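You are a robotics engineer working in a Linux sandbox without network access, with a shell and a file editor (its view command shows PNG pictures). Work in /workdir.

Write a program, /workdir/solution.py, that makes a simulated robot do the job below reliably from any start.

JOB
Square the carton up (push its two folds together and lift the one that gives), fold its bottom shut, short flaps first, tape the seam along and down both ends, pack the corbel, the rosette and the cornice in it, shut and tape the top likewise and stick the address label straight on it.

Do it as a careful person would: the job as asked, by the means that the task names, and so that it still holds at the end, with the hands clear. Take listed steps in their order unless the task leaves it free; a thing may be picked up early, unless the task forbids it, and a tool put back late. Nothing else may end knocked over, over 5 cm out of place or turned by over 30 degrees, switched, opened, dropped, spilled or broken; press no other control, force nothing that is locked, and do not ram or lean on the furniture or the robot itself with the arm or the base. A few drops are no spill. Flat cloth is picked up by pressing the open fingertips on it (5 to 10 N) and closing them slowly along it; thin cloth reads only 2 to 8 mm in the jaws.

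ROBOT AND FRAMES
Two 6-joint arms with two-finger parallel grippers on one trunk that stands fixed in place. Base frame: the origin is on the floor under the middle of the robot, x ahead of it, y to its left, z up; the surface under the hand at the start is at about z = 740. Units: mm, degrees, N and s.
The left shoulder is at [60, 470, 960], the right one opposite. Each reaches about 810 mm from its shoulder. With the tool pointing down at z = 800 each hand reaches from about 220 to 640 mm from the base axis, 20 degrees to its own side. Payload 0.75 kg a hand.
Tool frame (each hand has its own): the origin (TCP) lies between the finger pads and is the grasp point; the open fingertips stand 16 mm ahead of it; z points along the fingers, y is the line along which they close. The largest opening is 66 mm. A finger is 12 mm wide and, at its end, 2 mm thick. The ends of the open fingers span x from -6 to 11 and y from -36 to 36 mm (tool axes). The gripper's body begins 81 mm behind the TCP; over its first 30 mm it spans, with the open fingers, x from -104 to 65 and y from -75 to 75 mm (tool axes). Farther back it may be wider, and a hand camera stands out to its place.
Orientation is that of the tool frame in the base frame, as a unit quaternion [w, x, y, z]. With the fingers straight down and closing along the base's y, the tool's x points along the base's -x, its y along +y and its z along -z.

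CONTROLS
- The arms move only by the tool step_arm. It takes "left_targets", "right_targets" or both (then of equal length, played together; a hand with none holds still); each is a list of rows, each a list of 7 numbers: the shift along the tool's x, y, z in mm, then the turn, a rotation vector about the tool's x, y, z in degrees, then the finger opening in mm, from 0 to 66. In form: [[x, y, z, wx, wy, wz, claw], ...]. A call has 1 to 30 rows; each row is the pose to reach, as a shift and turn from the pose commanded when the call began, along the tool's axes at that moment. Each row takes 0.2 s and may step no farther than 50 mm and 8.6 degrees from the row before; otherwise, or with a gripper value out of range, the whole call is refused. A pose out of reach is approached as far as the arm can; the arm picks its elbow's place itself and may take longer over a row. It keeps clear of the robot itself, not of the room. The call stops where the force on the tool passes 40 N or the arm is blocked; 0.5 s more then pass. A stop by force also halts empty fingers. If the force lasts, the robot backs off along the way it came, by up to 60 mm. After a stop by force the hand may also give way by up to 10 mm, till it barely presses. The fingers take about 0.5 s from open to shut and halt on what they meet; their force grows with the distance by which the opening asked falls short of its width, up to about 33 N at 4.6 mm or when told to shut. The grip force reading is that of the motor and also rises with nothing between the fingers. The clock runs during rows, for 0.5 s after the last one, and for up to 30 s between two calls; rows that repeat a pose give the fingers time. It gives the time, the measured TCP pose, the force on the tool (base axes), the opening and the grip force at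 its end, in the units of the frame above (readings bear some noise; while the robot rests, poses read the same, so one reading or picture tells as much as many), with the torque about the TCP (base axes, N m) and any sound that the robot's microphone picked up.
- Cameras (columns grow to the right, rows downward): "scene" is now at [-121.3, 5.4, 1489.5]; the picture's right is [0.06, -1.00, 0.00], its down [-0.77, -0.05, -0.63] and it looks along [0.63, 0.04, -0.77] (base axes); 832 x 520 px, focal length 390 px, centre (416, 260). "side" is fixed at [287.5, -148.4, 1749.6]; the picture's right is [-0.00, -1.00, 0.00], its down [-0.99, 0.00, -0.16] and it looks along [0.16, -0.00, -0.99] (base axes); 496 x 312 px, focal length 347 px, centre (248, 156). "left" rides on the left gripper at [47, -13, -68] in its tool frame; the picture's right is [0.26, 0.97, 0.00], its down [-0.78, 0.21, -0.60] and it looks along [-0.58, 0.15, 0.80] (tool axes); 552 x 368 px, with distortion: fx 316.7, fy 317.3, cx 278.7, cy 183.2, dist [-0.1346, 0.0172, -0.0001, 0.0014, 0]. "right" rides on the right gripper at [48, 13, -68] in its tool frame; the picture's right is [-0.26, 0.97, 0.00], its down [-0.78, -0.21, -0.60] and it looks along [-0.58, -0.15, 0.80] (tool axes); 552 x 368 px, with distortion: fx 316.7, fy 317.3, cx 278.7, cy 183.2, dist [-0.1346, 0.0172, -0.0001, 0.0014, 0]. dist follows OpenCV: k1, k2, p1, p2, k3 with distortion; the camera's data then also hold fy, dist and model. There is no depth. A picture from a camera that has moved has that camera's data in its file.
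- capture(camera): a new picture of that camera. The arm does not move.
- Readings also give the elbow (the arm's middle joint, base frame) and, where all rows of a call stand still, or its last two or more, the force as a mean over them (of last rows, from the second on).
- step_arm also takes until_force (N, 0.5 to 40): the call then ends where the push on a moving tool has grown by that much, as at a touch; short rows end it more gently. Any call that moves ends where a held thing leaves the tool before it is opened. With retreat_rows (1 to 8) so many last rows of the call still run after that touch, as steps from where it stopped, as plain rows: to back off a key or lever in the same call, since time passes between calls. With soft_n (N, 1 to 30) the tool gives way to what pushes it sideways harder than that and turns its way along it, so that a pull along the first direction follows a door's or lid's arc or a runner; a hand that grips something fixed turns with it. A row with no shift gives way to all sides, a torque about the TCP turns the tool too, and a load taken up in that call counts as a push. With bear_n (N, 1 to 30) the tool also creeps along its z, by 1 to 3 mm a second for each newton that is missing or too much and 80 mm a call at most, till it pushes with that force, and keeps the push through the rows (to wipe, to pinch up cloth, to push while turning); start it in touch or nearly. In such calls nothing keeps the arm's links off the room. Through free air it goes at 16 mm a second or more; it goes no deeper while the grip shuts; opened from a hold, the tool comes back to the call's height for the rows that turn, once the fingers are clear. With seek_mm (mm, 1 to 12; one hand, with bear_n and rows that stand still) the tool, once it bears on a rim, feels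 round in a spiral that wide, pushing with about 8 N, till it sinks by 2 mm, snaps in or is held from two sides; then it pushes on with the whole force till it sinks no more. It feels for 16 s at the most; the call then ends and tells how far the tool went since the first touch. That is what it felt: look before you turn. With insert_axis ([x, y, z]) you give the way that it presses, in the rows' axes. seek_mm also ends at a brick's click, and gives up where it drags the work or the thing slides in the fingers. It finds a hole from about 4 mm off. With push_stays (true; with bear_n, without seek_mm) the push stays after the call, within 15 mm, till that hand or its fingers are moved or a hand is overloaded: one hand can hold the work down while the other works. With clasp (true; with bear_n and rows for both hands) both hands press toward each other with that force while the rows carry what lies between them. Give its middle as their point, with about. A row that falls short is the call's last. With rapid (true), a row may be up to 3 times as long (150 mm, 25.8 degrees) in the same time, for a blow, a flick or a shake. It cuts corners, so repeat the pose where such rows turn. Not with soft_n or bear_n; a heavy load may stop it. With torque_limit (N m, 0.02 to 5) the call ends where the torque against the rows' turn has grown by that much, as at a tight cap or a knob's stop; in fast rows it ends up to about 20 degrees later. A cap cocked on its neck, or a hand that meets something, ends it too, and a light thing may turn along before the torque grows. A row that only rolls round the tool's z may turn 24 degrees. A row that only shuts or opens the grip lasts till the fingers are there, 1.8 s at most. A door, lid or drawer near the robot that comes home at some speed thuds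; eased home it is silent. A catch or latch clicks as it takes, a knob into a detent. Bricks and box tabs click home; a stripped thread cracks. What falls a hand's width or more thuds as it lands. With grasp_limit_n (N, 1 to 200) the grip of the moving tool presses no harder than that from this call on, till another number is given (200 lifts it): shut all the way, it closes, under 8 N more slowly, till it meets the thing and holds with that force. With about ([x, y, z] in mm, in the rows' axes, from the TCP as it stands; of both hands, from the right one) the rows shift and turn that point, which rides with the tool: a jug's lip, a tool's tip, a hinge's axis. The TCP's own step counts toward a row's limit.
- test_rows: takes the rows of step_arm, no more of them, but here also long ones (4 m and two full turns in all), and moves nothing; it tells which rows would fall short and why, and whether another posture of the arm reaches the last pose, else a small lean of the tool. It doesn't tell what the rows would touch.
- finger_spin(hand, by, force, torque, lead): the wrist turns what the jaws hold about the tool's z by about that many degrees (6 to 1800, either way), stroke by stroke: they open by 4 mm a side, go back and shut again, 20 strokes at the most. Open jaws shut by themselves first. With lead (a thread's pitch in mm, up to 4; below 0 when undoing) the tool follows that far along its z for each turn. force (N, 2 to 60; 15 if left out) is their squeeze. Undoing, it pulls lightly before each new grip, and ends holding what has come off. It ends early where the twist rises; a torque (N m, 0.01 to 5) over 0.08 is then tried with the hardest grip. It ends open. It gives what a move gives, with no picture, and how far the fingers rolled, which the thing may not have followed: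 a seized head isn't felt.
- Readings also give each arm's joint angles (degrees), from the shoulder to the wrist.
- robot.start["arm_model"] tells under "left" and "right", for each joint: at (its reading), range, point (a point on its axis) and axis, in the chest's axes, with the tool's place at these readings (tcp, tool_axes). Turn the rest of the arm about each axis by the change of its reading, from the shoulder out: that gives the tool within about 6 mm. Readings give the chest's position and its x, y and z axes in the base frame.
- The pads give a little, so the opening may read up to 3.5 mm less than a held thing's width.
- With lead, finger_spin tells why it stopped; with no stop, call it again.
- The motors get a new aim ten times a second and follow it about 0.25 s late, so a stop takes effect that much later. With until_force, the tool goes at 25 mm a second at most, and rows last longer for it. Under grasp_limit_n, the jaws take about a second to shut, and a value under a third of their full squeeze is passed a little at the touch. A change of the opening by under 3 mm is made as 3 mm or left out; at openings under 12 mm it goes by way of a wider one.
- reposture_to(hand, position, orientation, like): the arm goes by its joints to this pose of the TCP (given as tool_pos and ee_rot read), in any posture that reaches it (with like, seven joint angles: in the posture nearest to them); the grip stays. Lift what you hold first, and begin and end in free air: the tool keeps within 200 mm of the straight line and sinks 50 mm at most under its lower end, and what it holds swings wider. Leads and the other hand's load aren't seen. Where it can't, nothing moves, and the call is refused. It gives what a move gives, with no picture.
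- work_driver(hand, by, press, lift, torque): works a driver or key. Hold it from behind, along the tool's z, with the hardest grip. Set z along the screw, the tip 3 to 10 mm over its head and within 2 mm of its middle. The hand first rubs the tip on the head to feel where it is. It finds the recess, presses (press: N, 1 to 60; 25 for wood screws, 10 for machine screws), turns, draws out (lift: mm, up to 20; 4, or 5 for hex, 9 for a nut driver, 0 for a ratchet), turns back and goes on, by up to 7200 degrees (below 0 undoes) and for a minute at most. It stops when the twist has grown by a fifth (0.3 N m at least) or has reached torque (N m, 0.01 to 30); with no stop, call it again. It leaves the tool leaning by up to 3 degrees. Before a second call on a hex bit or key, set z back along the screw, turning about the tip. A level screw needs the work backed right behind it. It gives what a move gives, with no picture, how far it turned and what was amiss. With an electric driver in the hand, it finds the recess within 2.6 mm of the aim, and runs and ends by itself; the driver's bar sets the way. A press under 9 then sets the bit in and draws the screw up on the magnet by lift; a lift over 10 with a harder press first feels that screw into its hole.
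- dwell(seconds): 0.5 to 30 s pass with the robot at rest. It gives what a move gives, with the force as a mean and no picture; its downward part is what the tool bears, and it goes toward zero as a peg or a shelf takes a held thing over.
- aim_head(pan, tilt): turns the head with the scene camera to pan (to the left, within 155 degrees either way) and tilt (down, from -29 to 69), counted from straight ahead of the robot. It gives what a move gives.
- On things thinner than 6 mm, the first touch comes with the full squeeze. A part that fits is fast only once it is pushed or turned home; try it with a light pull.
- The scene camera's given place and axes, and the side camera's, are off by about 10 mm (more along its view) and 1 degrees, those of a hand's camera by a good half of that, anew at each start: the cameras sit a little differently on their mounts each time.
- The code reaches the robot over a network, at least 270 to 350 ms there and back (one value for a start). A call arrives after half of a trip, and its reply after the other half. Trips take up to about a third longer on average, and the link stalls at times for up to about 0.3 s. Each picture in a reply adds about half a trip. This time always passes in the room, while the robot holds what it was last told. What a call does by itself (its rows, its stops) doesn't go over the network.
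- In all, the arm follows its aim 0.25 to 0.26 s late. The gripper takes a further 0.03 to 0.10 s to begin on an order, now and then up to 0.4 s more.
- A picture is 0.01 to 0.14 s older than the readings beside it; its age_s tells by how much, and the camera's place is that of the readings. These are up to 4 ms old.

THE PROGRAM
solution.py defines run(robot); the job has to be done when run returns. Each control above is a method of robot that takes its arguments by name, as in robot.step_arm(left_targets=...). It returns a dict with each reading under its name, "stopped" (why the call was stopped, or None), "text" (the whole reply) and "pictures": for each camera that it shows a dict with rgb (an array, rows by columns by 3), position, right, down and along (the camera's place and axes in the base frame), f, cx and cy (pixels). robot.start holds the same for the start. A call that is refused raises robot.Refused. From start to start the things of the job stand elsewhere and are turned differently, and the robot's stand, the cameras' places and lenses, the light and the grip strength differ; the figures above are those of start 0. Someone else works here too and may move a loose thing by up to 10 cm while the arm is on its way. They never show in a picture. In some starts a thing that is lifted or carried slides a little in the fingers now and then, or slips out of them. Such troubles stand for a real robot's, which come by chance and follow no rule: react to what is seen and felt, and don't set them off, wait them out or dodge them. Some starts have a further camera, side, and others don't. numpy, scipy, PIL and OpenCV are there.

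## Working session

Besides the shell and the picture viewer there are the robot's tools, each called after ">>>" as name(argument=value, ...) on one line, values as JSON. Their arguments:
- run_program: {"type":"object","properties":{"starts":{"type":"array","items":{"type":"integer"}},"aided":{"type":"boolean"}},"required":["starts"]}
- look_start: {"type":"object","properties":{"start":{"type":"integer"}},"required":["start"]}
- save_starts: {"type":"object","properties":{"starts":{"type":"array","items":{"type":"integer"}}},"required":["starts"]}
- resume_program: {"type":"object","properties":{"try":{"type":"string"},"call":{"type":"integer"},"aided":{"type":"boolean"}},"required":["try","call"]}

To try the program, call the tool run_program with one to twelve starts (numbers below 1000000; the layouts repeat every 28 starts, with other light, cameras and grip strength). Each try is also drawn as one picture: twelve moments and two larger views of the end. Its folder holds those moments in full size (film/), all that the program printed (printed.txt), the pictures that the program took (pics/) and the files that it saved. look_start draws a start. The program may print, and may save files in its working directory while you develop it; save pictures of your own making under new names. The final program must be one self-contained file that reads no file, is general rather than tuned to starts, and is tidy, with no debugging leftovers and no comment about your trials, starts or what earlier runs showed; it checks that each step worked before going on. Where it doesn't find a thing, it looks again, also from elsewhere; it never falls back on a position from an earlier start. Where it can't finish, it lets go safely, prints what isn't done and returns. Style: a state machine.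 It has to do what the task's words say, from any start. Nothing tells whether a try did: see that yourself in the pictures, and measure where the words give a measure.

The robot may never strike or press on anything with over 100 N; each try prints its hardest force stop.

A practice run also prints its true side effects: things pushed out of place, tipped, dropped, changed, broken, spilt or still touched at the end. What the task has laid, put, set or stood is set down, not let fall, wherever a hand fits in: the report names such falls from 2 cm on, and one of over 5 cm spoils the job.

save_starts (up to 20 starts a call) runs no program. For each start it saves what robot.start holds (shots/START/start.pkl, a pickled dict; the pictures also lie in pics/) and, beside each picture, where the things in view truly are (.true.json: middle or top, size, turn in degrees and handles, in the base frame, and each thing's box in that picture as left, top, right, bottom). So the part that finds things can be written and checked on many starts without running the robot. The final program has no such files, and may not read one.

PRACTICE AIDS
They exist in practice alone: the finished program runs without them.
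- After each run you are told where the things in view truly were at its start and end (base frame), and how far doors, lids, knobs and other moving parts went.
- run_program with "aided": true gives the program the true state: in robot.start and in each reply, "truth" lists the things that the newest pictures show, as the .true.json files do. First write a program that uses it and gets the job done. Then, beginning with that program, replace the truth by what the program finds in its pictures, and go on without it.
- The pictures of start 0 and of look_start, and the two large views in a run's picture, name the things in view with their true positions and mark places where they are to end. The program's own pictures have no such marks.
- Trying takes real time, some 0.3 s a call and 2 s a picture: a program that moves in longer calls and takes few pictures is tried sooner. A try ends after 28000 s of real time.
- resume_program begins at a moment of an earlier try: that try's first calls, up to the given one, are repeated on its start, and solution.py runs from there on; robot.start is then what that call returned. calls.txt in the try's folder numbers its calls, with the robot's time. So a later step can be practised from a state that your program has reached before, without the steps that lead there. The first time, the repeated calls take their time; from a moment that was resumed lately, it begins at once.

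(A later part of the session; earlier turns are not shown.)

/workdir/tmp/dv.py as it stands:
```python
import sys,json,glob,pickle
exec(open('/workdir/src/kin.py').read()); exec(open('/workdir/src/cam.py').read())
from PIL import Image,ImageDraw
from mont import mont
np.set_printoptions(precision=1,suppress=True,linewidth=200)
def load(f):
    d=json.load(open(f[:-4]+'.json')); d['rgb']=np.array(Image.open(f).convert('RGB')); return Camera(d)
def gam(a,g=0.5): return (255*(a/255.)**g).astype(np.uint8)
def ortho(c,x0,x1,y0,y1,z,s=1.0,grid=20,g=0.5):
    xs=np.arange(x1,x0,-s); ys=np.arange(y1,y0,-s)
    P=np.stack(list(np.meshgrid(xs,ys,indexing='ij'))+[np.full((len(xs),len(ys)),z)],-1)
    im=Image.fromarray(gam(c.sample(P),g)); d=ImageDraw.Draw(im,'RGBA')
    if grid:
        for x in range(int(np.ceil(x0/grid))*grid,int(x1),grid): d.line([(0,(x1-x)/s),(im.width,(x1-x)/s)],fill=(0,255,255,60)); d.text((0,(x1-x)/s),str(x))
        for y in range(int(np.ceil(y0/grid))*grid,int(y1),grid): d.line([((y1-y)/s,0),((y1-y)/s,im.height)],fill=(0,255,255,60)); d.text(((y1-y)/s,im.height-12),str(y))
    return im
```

```bash
cd /workdir; ls; ls src tmp | head -120; wc -l src/*.py
```

```text
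__pycache__
mk.sh
pics
runs
shots
solution.py
src
start0
tmp
v.sh
src:
cam.py
dev.py
kin.py
rig.py

tmp:
c1.py
dry.py
dv.py
g1.py
g2.py
g3.py
geo.py
hd.py
jl.py
jlog.pkl
k1.py
kp.py
kp2.py
lay.py
log.txt
m1.png
m2.png
mark_before.pkl
mark_by.pkl
mark_first.pkl
mark_half.pkl
mark_level.pkl
mark_lifted.pkl
mark_ready.pkl
mark_short.pkl
mark_shut.pkl
mark_side.pkl
mark_stood.pkl
mark_taped.pkl
mark_upright.pkl
mont.py
run.py
run033.py
run039.py
run041.py
run043.py
run046.py
summ.py
t.py
t1.py
t2.py
   36 src/cam.py
  108 src/dev.py
  146 src/kin.py
  224 src/rig.py
  514 total
```

```bash
cd /workdir; cat src/kin.py src/cam.py src/rig.py
```

```text
import math

import cv2
import numpy as np
from scipy.spatial.transform import Rotation

EX, EY, EZ = np.eye(3)
DOWN = np.diag([-1.0, 1.0, -1.0])
SIDE = {"left": 1.0, "right": -1.0}
UPPER, FORE, HAND = math.hypot(300.0, 60.0), 300.0, 199.7
CRANK = math.atan2(60.0, 300.0)
LIMITS = np.array([[-175, 175], [-104, 70], [2, 178], [-175, 175], [-105, 126], [-175, 175]], float)


def vec(*a):
    return np.array(a, float)


def unit(v):
    return np.asarray(v, float) / np.linalg.norm(v)


def turn(axis, degrees):
    return Rotation.from_rotvec(unit(axis) * math.radians(degrees)).as_matrix()


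def rotvec(R):
    return np.degrees(Rotation.from_matrix(R).as_rotvec())


def from_rotvec(w):
    return Rotation.from_rotvec(np.radians(w)).as_matrix()


def pose(p, R=None):
    T = np.eye(4)
    T[:3, 3] = p
    if R is not None:
        T[:3, :3] = R
    return T


def inv(T):
    return pose(-T[:3, :3].T @ T[:3, 3], T[:3, :3].T)


def apply(T, p):
    return np.asarray(p, float) @ T[:3, :3].T + T[:3, 3]


def shifted(T, d):
    return pose(T[:3, 3] + d, T[:3, :3])


def blend(A, B, s):
    w = rotvec(A[:3, :3].T @ B[:3, :3])
    return pose(A[:3, 3] * (1 - s) + B[:3, 3] * s, A[:3, :3] @ from_rotvec(w * s))


def gap(A, B):
    return np.linalg.norm(A[:3, 3] - B[:3, 3]), np.linalg.norm(rotvec(A[:3, :3].T @ B[:3, :3]))


def wrap(a, period=360.0):
    return (a + period / 2) % period - period / 2


def aim(heading=0.0, lean=0.0, roll=0.0):
    """Tool axes: fingers lean from straight down toward the heading, then roll about themselves."""
    return turn(EZ, heading) @ turn(EY, -lean) @ DOWN @ turn(EZ, roll)


def quat(R):
    x, y, z, w = Rotation.from_matrix(R).as_quat()
    return [float(w), float(x), float(y), float(z)]


def from_quat(q):
    return Rotation.from_quat([q[1], q[2], q[3], q[0]]).as_matrix()


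def forward(hand, q):
    """The tool's pose, and a point and the axis of each joint."""
    s = SIDE[hand]
    shoulder = vec(60.0, 470.0 * s, 960.0)
    R1 = turn(EZ, -s * q[0])
    a = math.radians(q[1]) + CRANK
    elbow = shoulder + R1 @ vec(math.sin(a), 0, math.cos(a)) * UPPER
    R3 = R1 @ turn(EY, q[1] + q[2] - 90.0)
    wrist = elbow + R3[:, 0] * FORE
    R4 = R3 @ turn(EX, -s * q[3])
    R5 = R4 @ turn(EY, q[4])
    R6 = R5 @ turn(EX, -s * q[5]) @ turn(EY, 90.0)
    points = np.array([shoulder, shoulder, elbow, wrist, wrist, wrist])
    axes = np.array([-s * EZ, R1[:, 1], R1[:, 1], -s * R3[:, 0], R4[:, 1], -s * R5[:, 0]])
    return pose(wrist + R6[:, 2] * HAND, R6), points, axes


def jacobian(hand, q, point=(0.0, 0.0, 0.0)):
    T, points, axes = forward(hand, q)
    return np.vstack([np.cross(axes, apply(T, point) - points).T / 1000.0, axes.T])


def inverse(hand, T, near=None):
    """Joint angles for a pose, with the wrist nearest to the given ones; None out of reach."""
    s = SIDE[hand]
    w = T[:3, 3] - T[:3, 2] * HAND - vec(60.0, 470.0 * s, 960.0)
    r, d = math.hypot(w[0], w[1]), np.linalg.norm(w)
    if not 30.0 < d < UPPER + FORE - 0.5:
        return None
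    q0 = -s * math.degrees(math.atan2(w[1], w[0]))
    q1 = math.degrees(math.atan2(r, w[2]) - math.acos((UPPER ** 2 + d * d - FORE ** 2) / (2 * UPPER * d)) - CRANK)
    q2 = math.degrees(math.acos((d * d - UPPER ** 2 - FORE ** 2) / (2 * UPPER * FORE)) + CRANK)
    M = (turn(EZ, -s * q0) @ turn(EY, q1 + q2 - 90.0)).T @ T[:3, :3] @ turn(EY, -90.0)
    b = math.degrees(math.acos(np.clip(M[0, 0], -1, 1)))
    a, c = math.degrees(math.atan2(M[1, 0], -M[2, 0])), math.degrees(math.atan2(M[0, 1], M[0, 2]))
    options = [vec(q0, q1, q2, -s * a, b, -s * c), vec(q0, q1, q2, wrap(-s * a + 180), -b, wrap(-s * c + 180))]
    if near is None:
        return min(options, key=lambda q: abs(q[3]) + 0.5 * abs(q[5]))
    for q in options:
        q[[3, 5]] = near[[3, 5]] + wrap(q[[3, 5]] - near[[3, 5]])
    return min(options, key=lambda q: np.abs(q - near).sum())


def posture(hand, T, bend):
    """Joint angles for a pose with the wrist bent down (1) or up (-1)."""
    q = inverse(hand, T)
    if q is not None and q[4] * bend < 0:
        q[3:] = wrap(q[3] + 180), -q[4], wrap(q[5] + 180)
    return q


def margin(q):
    """Degrees by which the joints stay inside their ranges."""
    return -90.0 if q is None else float(min((q - LIMITS[:, 0]).min(), (LIMITS[:, 1] - q).min()))


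def follow(hand, path, q):
    """The least margin along a path that begins near the joint angles q, and the angles at its end."""
    least = 180.0
    for T in path:
        last, q = q, inverse(hand, T, q)
        if q is None or (last is not None and np.abs(q - last).max() > 60):
            return -90.0, last
        least = min(least, margin(q))
    return least, q


class Camera:
    """A picture with the place and the lens of its camera."""

    def __init__(self, shot):
        self.rgb = np.ascontiguousarray(shot["rgb"])
        axes = np.array([shot["right"], shot["down"], shot["along"]], float).T
        self.T = pose(shot["position"], Rotation.from_matrix(axes).as_matrix())
        self.f = vec(shot["f"], shot.get("fy", shot["f"]))
        self.c = vec(shot["cx"], shot["cy"])
        self.dist = np.array(shot.get("dist", np.zeros(5)), float)

    def project(self, points):
        p = apply(inv(self.T), points)
        n = p[..., :2] / np.maximum(p[..., 2:], 1e-3)
        k1, k2, p1, p2, k3 = self.dist
        x, y = n[..., 0], n[..., 1]
        r2 = np.minimum(x * x + y * y, 3.0)
        radial = 1 + r2 * (k1 + r2 * (k2 + r2 * k3))
        u = x * radial + 2 * p1 * x * y + p2 * (r2 + 2 * x * x)
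        v = y * radial + p1 * (r2 + 2 * y * y) + 2 * p2 * x * y
        return np.stack([u, v], -1) * self.f + self.c - 0.5

    def rays(self, pixels):
        K = np.array([[self.f[0], 0, self.c[0]], [0, self.f[1], self.c[1]], [0, 0, 1]])
        n = cv2.undistortPoints(np.asarray(pixels, float).reshape(-1, 1, 2) + 0.5, K, self.dist)[:, 0]
        return np.c_[n, np.ones(len(n))] @ self.T[:3, :3].T

    def on_level(self, pixels, z):
        d = self.rays(pixels)
        return self.T[:3, 3] + d * ((z - self.T[2, 3]) / d[:, 2])[:, None]

    def sample(self, points, image=None):
        uv = self.project(points).astype(np.float32)
        return cv2.remap(self.rgb if image is None else image, uv[..., 0], uv[..., 1], cv2.INTER_LINEAR)


SAG = vec(0.0, 1.8, 1.2, 2.5, 1.8, 0.0)
FRICTION = vec(0.12, 0.55, 0.55, 0.25, 0.3, 0.2)
STIFFNESS = np.radians(vec(75.0, 130.0, 160.0, 30.0, 60.0, 20.0))


class Trouble(Exception):
    """A step did not work."""


class Arm:
    """One arm: where it is meant to be, what it was told, where it reads, and how its joints give."""

    def __init__(self, hand):
        self.hand = hand
        self.play, self.run, self.nudge = np.zeros(6), np.zeros(6), np.zeros(6)
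        self.give = np.c_[SAG, FRICTION, np.zeros((6, 2))]
        self.doubt = np.array([np.diag([(0.3 * s) ** 2, (0.5 * f) ** 2, (0.4 * s) ** 2, 0.04])
                               for s, f in zip(SAG, FRICTION)])
        self.grip, self.load, self.push, self.point = 66.0, 0.0, np.zeros(3), np.zeros(3)
        self.at = self.told = self.want = self.q = self.q_want = None
        self.force = self.moment = self.opening = self.squeeze = None

    def read(self, reply):
        h = self.hand
        self.at = pose(reply[h + "_tool_pos"], from_quat(reply[h + "_ee_rot"]))
        self.q = np.delete(np.array(reply[h + "_joint angles"], float), 2)
        q = inverse(h, self.at, self.q)
        if q is not None and np.abs(q - self.q).max() < 1.0:
            self.q = q
        self.force, self.moment = np.array(reply[h + "_ft_force"]), np.array(reply[h + "_moment"])
        self.opening, self.squeeze = reply[h + "_opening"], reply[h + "_grasp_force"]

    def rest_here(self, told, exact=False):
        self.told, self.want, self.q_want = told, self.at.copy(), self.q.copy()
        self.play[:] = self.run[:] = 0
        self.keep_order()
        if not exact:
            self.doubt[:, 3, 3] += (FRICTION + 0.1) ** 2

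    def terms(self, q):
        lever = -jacobian(self.hand, q)[2]
        return np.c_[lever, -self.play, lever * self.load, np.ones(6)]

    def lead(self, q):
        """By how much each joint's command has to differ from its angle."""
        return self.push @ jacobian(self.hand, q, self.point)[:3] / STIFFNESS - (self.terms(q) * self.give).sum(1)

    def keep_order(self, change=0.0):
        q = inverse(self.hand, self.told, self.q_want)
        if q is not None:
            self.nudge = np.clip(q + change - self.q_want - self.lead(self.q_want), -3, 3)

    def order(self, T):
        """The command that makes the soft joints come to rest at T."""
        q = inverse(self.hand, T, self.q_want)
        if margin(q) < 0:
            raise Trouble(f"the {self.hand} hand cannot reach {np.round(T[:3, 3])}")
        dq = q - self.q_want
        self.play = np.clip(self.play + dq / 0.2, -1, 1)
        self.run = np.where(dq * self.run >= 0, self.run + dq, dq)
        self.nudge *= math.exp(-np.abs(dq[:3]).max() / 1.5 - np.abs(dq[3:]).max() / 4.0)
        self.want, self.q_want = T, q
        return forward(self.hand, q + self.lead(q) + self.nudge)[0]

    def learn(self):
        """After a move through free air: a Kalman step on each joint's sag and friction."""
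        q = inverse(self.hand, self.told, self.q)
        if q is None:
            return
        for j, x in enumerate(self.terms(self.q_want)):
            if abs(self.run[j]) > 1.0:
                P = self.doubt[j]
                P[3, 3] += 0.01
                gain = P @ x / (x @ P @ x + (0.03 if j < 3 else 0.1))
                self.give[j] += gain * np.clip(self.q[j] - q[j] - x @ self.give[j], -1.5, 1.5)
                P -= np.outer(gain, x @ P)
        self.give[:, 1] = np.clip(self.give[:, 1], 0.3 * FRICTION, 2.5 * FRICTION)
        self.run[:] = 0
        self.keep_order()

    def trim(self):
        """Changes the command by the distance between the wanted and the read pose."""
        error = self.q_want - self.q
        error[np.abs(error) < 0.08] = 0
        play = np.where((error * self.play > 0.5 * np.abs(error)) | (error == 0), self.play, 0.7 * np.sign(error))
        change = 0.9 * error + self.give[:, 1] * (play - self.play)
        self.play = play
        self.keep_order(change)


class Rig:
    """Moves both arms along paths of base-frame poses."""

    def __init__(self, robot):
        self.robot = robot
        self.left, self.right = Arm("left"), Arm("right")
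        self.arms = {"left": self.left, "right": self.right}
        self.clock = 0.0
        self.read(robot.start)
        for arm in self.arms.values():
            arm.rest_here(arm.at.copy())

    def read(self, reply):
        for arm in self.arms.values():
            arm.read(reply)
        self.clock, self.reply = reply["clock"], reply

    def look(self, camera):
        return Camera(self.robot.capture(camera=camera)["pictures"][camera])

    def wait(self, seconds):
        self.read(self.robot.dwell(seconds=seconds))

    def swing(self, hand, T, like=None):
        """Goes to T by the joints, through free air."""
        arm = self.arms[hand]
        q = inverse(hand, T, like)
        if q is None:
            raise Trouble(f"the {hand} hand cannot reach {np.round(T[:3, 3])}")
        self.read(self.robot.reposture_to(hand=hand, position=T[:3, 3].tolist(), orientation=quat(T[:3, :3]),
                                          like=np.insert(q, 2, 0.0).tolist()))
        arm.rest_here(T, exact=True)
        arm.give[:, 3], arm.doubt[:, 3, :], arm.doubt[:, :, 3] = 0, 0, 0
        arm.doubt[:, 3, 3] = 0.04
        arm.keep_order()

    def by_joints(self, hand, T, bend=None):
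        """The path on which the joints turn evenly to where T needs them; bend is the wrist's sign there."""
        start = self.arms[hand].q_want
        end = posture(hand, T, bend or np.sign(start[4]))
        if margin(end) < 0:
            raise Trouble(f"the {hand} hand cannot reach {np.round(T[:3, 3])}")
        stations = [start, end]
        if start[4] * end[4] < 0:
            middle = start + (end - start) * start[4] / (start[4] - end[4])
            stations[1:1] = [np.r_[middle[:4], 17.5 * np.sign(q[4]), middle[5]] for q in (start, end)]
        path = []
        for a, b in zip(stations, stations[1:]):
            n = math.ceil(np.abs((b - a) * vec(2, 2, 1.5, 1, 1, 1)).max() / 5.01)
            path += [forward(hand, a + (b - a) * s)[0] for s in np.linspace(0, 1, n + 1)[1:]]
        return path

    def move(self, left=None, right=None, speed=150.0, grips=None, hold=0, **options):
        """Runs through the poses given for each hand (lists of equal length); tells why it stopped."""
        paths = {h: [p] if isinstance(p, np.ndarray) else list(p)
                 for h, p in (("left", left), ("right", right)) if p is not None}
        for h, g in (grips or {}).items():
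            self.arms[h].grip = g
        step, twist = min(speed * 0.2, 36.0), min(max(speed * 0.045, 2.0), 6.0)
        rows = {h: [] for h in paths}
        for k in range(max(len(p) for p in paths.values())):
            legs = {h: (p[min(k, len(p)) - 1] if k else self.arms[h].want, p[min(k, len(p) - 1)])
                    for h, p in paths.items()}
            n = max(1, math.ceil(max(max(d / step, a / twist) for d, a in (gap(*leg) for leg in legs.values()))))
            for h, leg in legs.items():
                rows[h] += [blend(*leg, (i + 1) / n) for i in range(n)]
        for h in rows:
            rows[h] += rows[h][-1:] * hold
        count = len(next(iter(rows.values())))
        size = math.ceil(count / math.ceil(count / 28))
        for i in range(0, count, size):
            stop = self.send({h: r[i:i + size] for h, r in rows.items()}, options)
            if stop:
                return stop
        return None

    def send(self, rows, options):
        orders = {h: [self.arms[h].order(T) for T in r] for h, r in rows.items()}
        jumps = [gap(self.arms[h].told, o[0]) for h, o in orders.items()]
        extra = math.ceil(max(max(d / 48.0, a / 8.3) for d, a in jumps)) - 1
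        targets = {}
        for h, o in orders.items():
            arm = self.arms[h]
            o[:0] = [blend(arm.told, o[0], (i + 1) / (extra + 1)) for i in range(extra)]
            steps = [inv(arm.told) @ T for T in o]
            targets[h + "_targets"] = [[*D[:3, 3].tolist(), *rotvec(D[:3, :3]).tolist(), float(arm.grip)] for D in steps]
        self.read(self.robot.step_arm(**targets, **options))
        stop = self.reply["stopped"]
        for h, o in orders.items():
            arm = self.arms[h]
            if h + " hand out of reach" in self.reply["text"]:
                stop = stop or "out of reach"
                arm.rest_here(forward(h, arm.q + arm.lead(arm.q))[0])
            elif not self.reply["stopped"] and "bear_n" not in options:
                arm.told = o[-1]
            elif stop and "row's line" in self.reply["text"]:
                line = [blend(A, B, s) for A, B in zip([arm.told] + o, o) for s in np.linspace(0, 1, 6)]
                arm.rest_here(min(line, key=lambda T: np.dot(gap(T, arm.at), (1.0, 0.5))))
            else:
                arm.rest_here(arm.at.copy())
        if stop and "now the measured one" in self.reply["text"]:
            for arm in self.arms.values():
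                arm.rest_here(arm.at.copy())
        return stop

    def settle(self, *hands, within=1.5, rounds=3):
        """Trims the commands till the hands read where they are meant to be."""
        for _ in range(rounds):
            off = [h for h in hands if np.dot(gap(self.arms[h].at, self.arms[h].want), (1.0, 1.0)) > within + 0.5]
            if not off:
                return
            for h in off:
                self.arms[h].trim()
            self.send({h: [self.arms[h].want] * 2 for h in off}, {})

    def go(self, left=None, right=None, within=1.5, **options):
        """A move through free air that ends where it is meant to."""
        stop = self.move(left, right, **options)
        if not stop:
            hands = [h for h, p in (("left", left), ("right", right)) if p is not None]
            for h in hands:
                self.arms[h].learn()
            self.settle(*hands, within=within)
        return stop

    def fingers(self, hand, opening, **options):
        self.arms[hand].grip = opening
        self.read(self.robot.step_arm(**{hand + "_targets": [[0.0] * 6 + [float(opening)]] * 2}, **options))
        if self.reply["stopped"] and "now the measured one" in self.reply["text"]:
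            for arm in self.arms.values():
                arm.rest_here(arm.at.copy())
        return self.arms[hand].opening
```

```bash
cd /workdir; cat src/dev.py; cat mk.sh v.sh; cat tmp/dry.py; cat tmp/run046.py
```

```text
import pickle, os, time, sys
np.set_printoptions(precision=1, suppress=True, linewidth=200)
_LOG = open('log.txt', 'w')
def say(*a):
    print(*a, file=_LOG, flush=True)

class Spy:
    """Counts calls and keeps the newest truth."""
    def __init__(self, robot, n=0):
        self.r, self.n, self.start, self.Refused = robot, n, robot.start, robot.Refused
        self.truth = {}
        self.note(robot.start)
    def note(self, rep):
        for t in rep.get('truth') or []:
            self.truth[t['name']] = dict(t, n=self.n)
    def __getattr__(self, name):
        def f(**kw):
            self.n += 1
            rep = getattr(self.r, name)(**kw)
            self.note(rep)
            if rep.get('stopped'): say('   STOP', self.n, [l for l in rep['text'].split('\n') if 'stopped' in l])
            for l in rep['text'].split('\n'):
                if 'sound' in l or 'heard' in l or 'short' in l: say('   ', self.n, l[:500])
            return rep
        return f

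def carton_state(spy):
    t = spy.truth
    c = t.get('carton', {})
    s = f"c{[int(v) for v in c.get('centre',[])]} y{c.get('yaw')} t{c.get('tilt')}{'' if c.get('n')==spy.n else '?'} "
    for w in ('left', 'back', 'right'):
        k = f'carton {w} wall'
        if k in t: s += f"{w[0].upper()}={t[k]['now']:.0f}{'' if t[k]['n']==spy.n else '?'} "
    for e in ('bottom', 'top'):
        s += e[0] + '['
        for w in ('left', 'right', 'front', 'back'):
            k = f'carton {w} {e} flap'
            s += (f"{t[k]['now']:.0f}{'' if t[k]['n']==spy.n else '?'} " if k in t else '- ')
        s += '] '
    return s

def show(rig, tag, cams=('scene',)):
    for c in cams: rig.look(c)
    say(f'#{rig.robot.n} {tag}:', carton_state(rig.robot), '|', *[f"{h[0]} e{(a.at[:3,3]-a.want[:3,3]).round().astype(int)} F{a.force.round().astype(int)}" for h, a in rig.arms.items()])

def mark(rig, name, **extra):
    rig.wait(0.5)
    pickle.dump((rig.robot.n, {h: a.__dict__ for h, a in rig.arms.items()}, rig.robot.truth, extra), open(f'mark_{name}.pkl', 'wb'))
    say(f'MARK {name} call {rig.robot.n}')

def resume(robot, run, name):
    import glob
    n, arms, truth, extra = pickle.load(open(glob.glob(f'/workdir/runs/{run}*/mark_{name}.pkl')[0], 'rb'))
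    rig = Rig(Spy(robot, n))
    rig.robot.truth = {**truth, **rig.robot.truth}
    for h, d in arms.items():
        assert gap(d['at'], rig.arms[h].at)[0] < 3
        rig.arms[h].__dict__.update(d)
    return rig, extra

def tip(p, R, y=0.0):
    """The pose that has the fingertips at p."""
    return pose(np.asarray(p, float) - 16.0 * R[:, 2] - y * R[:, 1], R)
def cs(a):
    return math.cos(math.radians(a)), math.sin(math.radians(a))
JLOG = []
_send = Rig.send
def send_logged(self, rows, options):
    stop = _send(self, rows, options)
    for h in rows:
        a = self.arms[h]
        JLOG.append(dict(n=self.robot.n, h=h, qw=a.q_want.copy(), qc=inverse(h, a.told, a.q), q=inverse(h, a.at, a.q), play=a.play.copy(), bias=a.give[:,1].copy(), F=a.force, M=a.moment, e=a.at[:3,3]-a.want[:3,3], stop=stop, t=self.clock, load=a.load))
    pickle.dump(JLOG, open('jlog.pkl', 'wb'))
    return stop
Rig.send = send_logged

def frame(rig, name='carton'):
    t = rig.robot.truth[name]
    return pose([*t['centre'][:2], 740.0], turn(EZ, t['yaw'] + 90)), t['yaw'] + 90
def tips(arm):
    return arm.at[:3, 3] + 16 * arm.at[:3, 2]
def fresh(robot, n):
    rig = Rig(Spy(robot, n))
    for a in rig.arms.values(): a.grip = round(a.opening)
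    return rig
def stood_frame(rig):
    """x: along the seam to the far right end, y: across to the left; origin on the table."""
    t = rig.robot.truth
    F, B = vec(*t['carton']['centre']), vec(*t['carton back wall']['centre'])
    h = wrap(t['carton']['yaw'] + 45, 180) - 45
    return pose([*((F + B) / 2)[:2], 740.0], turn(EZ, h)), h
def stood2(rig):
    t = rig.robot.truth
    F, B = vec(*t['carton']['centre']), vec(*t['carton back wall']['centre'])
    h = wrap(t['carton']['yaw'] + 65, 180) - 65
    return pose([*((F + B) / 2)[:2], 740.0], turn(EZ, h)), h
def gun_true(rig, guess):
    """Roller frame of the gun from the truth."""
    from scipy.optimize import least_squares
    t = rig.robot.truth['red tape gun']; c = vec(*t['centre']); d = vec(*t['handles'][0]) - c
    def res(w):
        Rm = guess[:3, :3] @ from_rotvec(w); a = Rm[:, 0]
        return np.r_[Rm @ vec(-93.7, -17.7, 0) - d, 2 * (math.degrees(math.acos(np.clip(Rm[2, 2], -1, 1))) - t['tilt']),
                     2 * math.hypot(a[0], a[1]) * wrap(math.degrees(math.atan2(a[1], a[0])) - t['yaw']) * (abs(a[2]) < 0.9), 0.01 * w]
    r = least_squares(res, np.zeros(3)); Rm = guess[:3, :3] @ from_rotvec(r.x)
    return pose(c, Rm) @ pose(vec(140.5, -49.5, 0)), np.abs(r.fun).max()
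#!/bin/bash
# experiment build: library + stdin
cd /workdir; cat src/kin.py src/cam.py src/rig.py src/dev.py - > solution.py; python3 -m py_compile solution.py
#!/bin/bash
# v.sh [pattern] [cols] [scale] [first] [last] [crop]: log and montage of the newest run
cd /workdir/tmp; rm -f m1.png; R=${RUN:-$(ls -d ../runs/* | tail -1)}; [ -z "$Q" ] && { cat $R/log.txt | cut -c1-${W:-260}; tail -5 $R/printed.txt; }
python3 - "$R" "$@" <<'P'
import sys,glob,os
from dv import *
a=sys.argv[1:]+[None]*6
fs=[f for f in sorted(glob.glob(f'{a[0]}/pics/*{a[1] or ""}*.png')) if not os.path.basename(f).startswith('000')][int(a[4] or 0):int(a[5] or 999)]
ims=[]
for f in fs:
    im=Image.fromarray(gam(np.array(Image.open(f).convert('RGB')),0.7))
    if 'scene' in f: im=im.crop(eval(a[6]) if a[6] else (170,60,670,400))
    elif 'side' not in f: im=im.rotate(180)
    ims.append(im)
if ims: mont(ims,'m1.png',int(a[2] or 4),float(a[3] or 0.8),labels=[os.path.basename(f)[:-4] for f in fs])
P
"""dry.py RUN MARK : kinematic dry run of solution.py (reach, singularities, hand-hand / table / plate clearance)."""
import sys, pickle, glob, os, runpy
sys.path.insert(0,'/workdir/tmp')
from geo import *
import geo
os.chdir('/workdir/tmp')
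S=runpy.run_path('/workdir/solution.py')
class Fake:
    class Refused(Exception): pass
    def __init__(s,q,told,op,truth):
        s.q,s.told,s.op,s.truth,s.n,s.t=q,told,op,truth,0,0.0
        s.start=s.rep()
    def rep(s):
        r=dict(clock=s.t,stopped=None,text='',truth=s.truth)
        for h in s.q:
            T=forward(h,s.q[h])[0]
            r.update({h+'_tool_pos':T[:3,3],h+'_ee_rot':quat(T[:3,:3]),h+'_joint angles':np.insert(s.q[h],2,0),h+'_ft_force':np.zeros(3),h+'_moment':np.zeros(3),h+'_opening':s.op[h],h+'_grasp_force':0})
        return r
    def step_arm(s,left_targets=None,right_targets=None,**kw):
        s.n+=1; rows={h:r for h,r in (('left',left_targets),('right',right_targets)) if r}
        base=dict(s.told); worst={}
        def note(k,v,txt):
            if k not in worst or v<worst[k][0]: worst[k]=(v,txt)
        N=len(next(iter(rows.values())))
        for i in range(N):
            for h,r in rows.items():
                T=base[h]@pose(r[i][:3],from_rotvec(r[i][3:6])); s.told[h]=T; s.op[h]=r[i][6]
                qc=inverse(h,T,s.q[h])
                if qc is None: note(h+'reach',0,f'{h} UNREACHABLE {T[:3,3]}'); continue
                a=ARMS.get(h); q=qc-(a.lead(qc) if a is not None else 0)
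                if abs(q[4])<12: note(h+'q5',abs(q[4]),f'{h} q5 {q}')
                if np.abs(q-s.q[h]).max()>22: note(h+'dq',-np.abs(q-s.q[h]).max(),f'{h} jump {s.q[h]}->{q}')
                if margin(qc)<3: note(h+'m',margin(qc),f'{h} margin {qc}')
                s.q[h]=q
            if i%3==0 or i==N-1:
                B={h:hand_boxes(forward(h,s.q[h])[0],s.op[h],h,s.q[h]) for h in s.q}
                if np.linalg.norm(s.told['left'][:3,3]-s.told['right'][:3,3])<450:
                    c=clear(B['left'],B['right'])
                    if c[0]<15: note('hh',c[0],f'hands {c}')
                for h in rows:
                    if s.told[h][2,3]<960:
                        c=clear([b for b in B[h] if not b[2].startswith('fing') and b[2]!='upper'],[TABLE,PLATE])
                        if c[0]<12: note(h+'tb',c[0],f'{h} {c}')
        s.t+=0.2*N+0.9
        for v,txt in worst.values(): print(f'  call {s.n}:',txt)
        return s.rep()
    def dwell(s,seconds): s.n+=1; s.t+=seconds; return s.rep()
    def aim_head(s,**k): s.n+=1; return s.rep()
    def capture(s,camera):
        s.n+=1; return dict(s.rep(),pictures={camera:dict(rgb=np.zeros((2,2,3),np.uint8),right=EX,down=EY,along=EZ,position=EX,f=1,cx=1,cy=1)})
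ARMS={}
G=S['run'].__globals__
_init=G['Rig'].__init__
def init(self,robot):
    _init(self,robot); ARMS.update(self.arms)
G['Rig'].__init__=init
def say(*a):
    if os.environ.get('V'): print(*a)
G['say']=say
def show(rig,tag,cams=()): print(f'{rig.robot.r.n} {tag}',rig.left.q,rig.right.q)
G['show']=show
n,arms,truth,extra=pickle.load(open(glob.glob(f'/workdir/runs/{sys.argv[1]}*/mark_{sys.argv[2]}.pkl')[0],'rb'))
F=Fake({h:a['q'].copy() for h,a in arms.items()},{h:a['told'].copy() for h,a in arms.items()},{h:a['opening'] for h,a in arms.items()},list(truth.values()))
try: S['run'](F)
except G['Trouble'] as e:
    import traceback; print('TROUBLE',e,[f.lineno-open('/workdir/solution.py').read().split('\n').index('def run(robot):') for f in traceback.extract_tb(e.__traceback__) if f.name=='run'],{h:a.q_want for h,a in ARMS.items()})
print('time',round(F.t))
def run(robot):
    rig,x=resume(robot,'045','level'); L,R=rig.left,rig.right
    dry=type(robot).__name__=='Fake'; K,h=stood2(rig)
    def hands(c,h,lean,roll=0,half=108,ll=None):
        F=pose(c,turn(EZ,h)); half+=5*cs(lean)[0]
        return tip(apply(F,vec(-half,0,0)),aim(h,ll or lean,roll)), tip(apply(F,vec(half,0,0)),aim(h+180,lean,-roll))
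    def carry(path,F=8,speed=80,**k):
        P=[hands(*p) for p in path]; d=turn(EZ,path[-1][1])[:,0]
        L.push,R.push=F*d,-F*d
        return rig.move([p[0] for p in P],[p[1] for p in P],speed=speed,**k)
    c=K[:3,3]+vec(0,0,115)
    rig.go(*zip(*[hands(c+vec(0,0,15),h,80,r,135) for r in (0,-45,-90,-135,-180)]))
    rig.go(*hands(c,h,80,-180,125)); show(rig,'by',('scene','left','right'))
    carry([(c,h,80,-180)],speed=30); show(rig,'clasp')
    top=vec(400,-120,925)
    carry([(c+vec(0,0,30),h,80,-180)]); show(rig,'lift')
    carry([(top,-90,90,-180)]); show(rig,'top')
    for u in (-120,-60,0): carry([(top,-90,90,r) for r in np.linspace(u-50,u,6)],speed=130); show(rig,'roll')
    carry([(top,-90,l,0) for l in (80,70)]); show(rig,'tilt')
    low=vec(400,-120,799)
    carry([(low+vec(0,0,15),-90,70,0)]); show(rig,'low')
    carry([(low,-90,70,0)],speed=30); show(rig,'down')
    L.push=R.push=vec(0,0,0); rig.move(*hands(low+vec(0,0,5),-90,70,0,130),speed=60); show(rig,'free')
    rig.go(*hands(low+vec(0,0,150),-90,60,0,160)); show(rig,'up')
    mark(rig,'upright')
```

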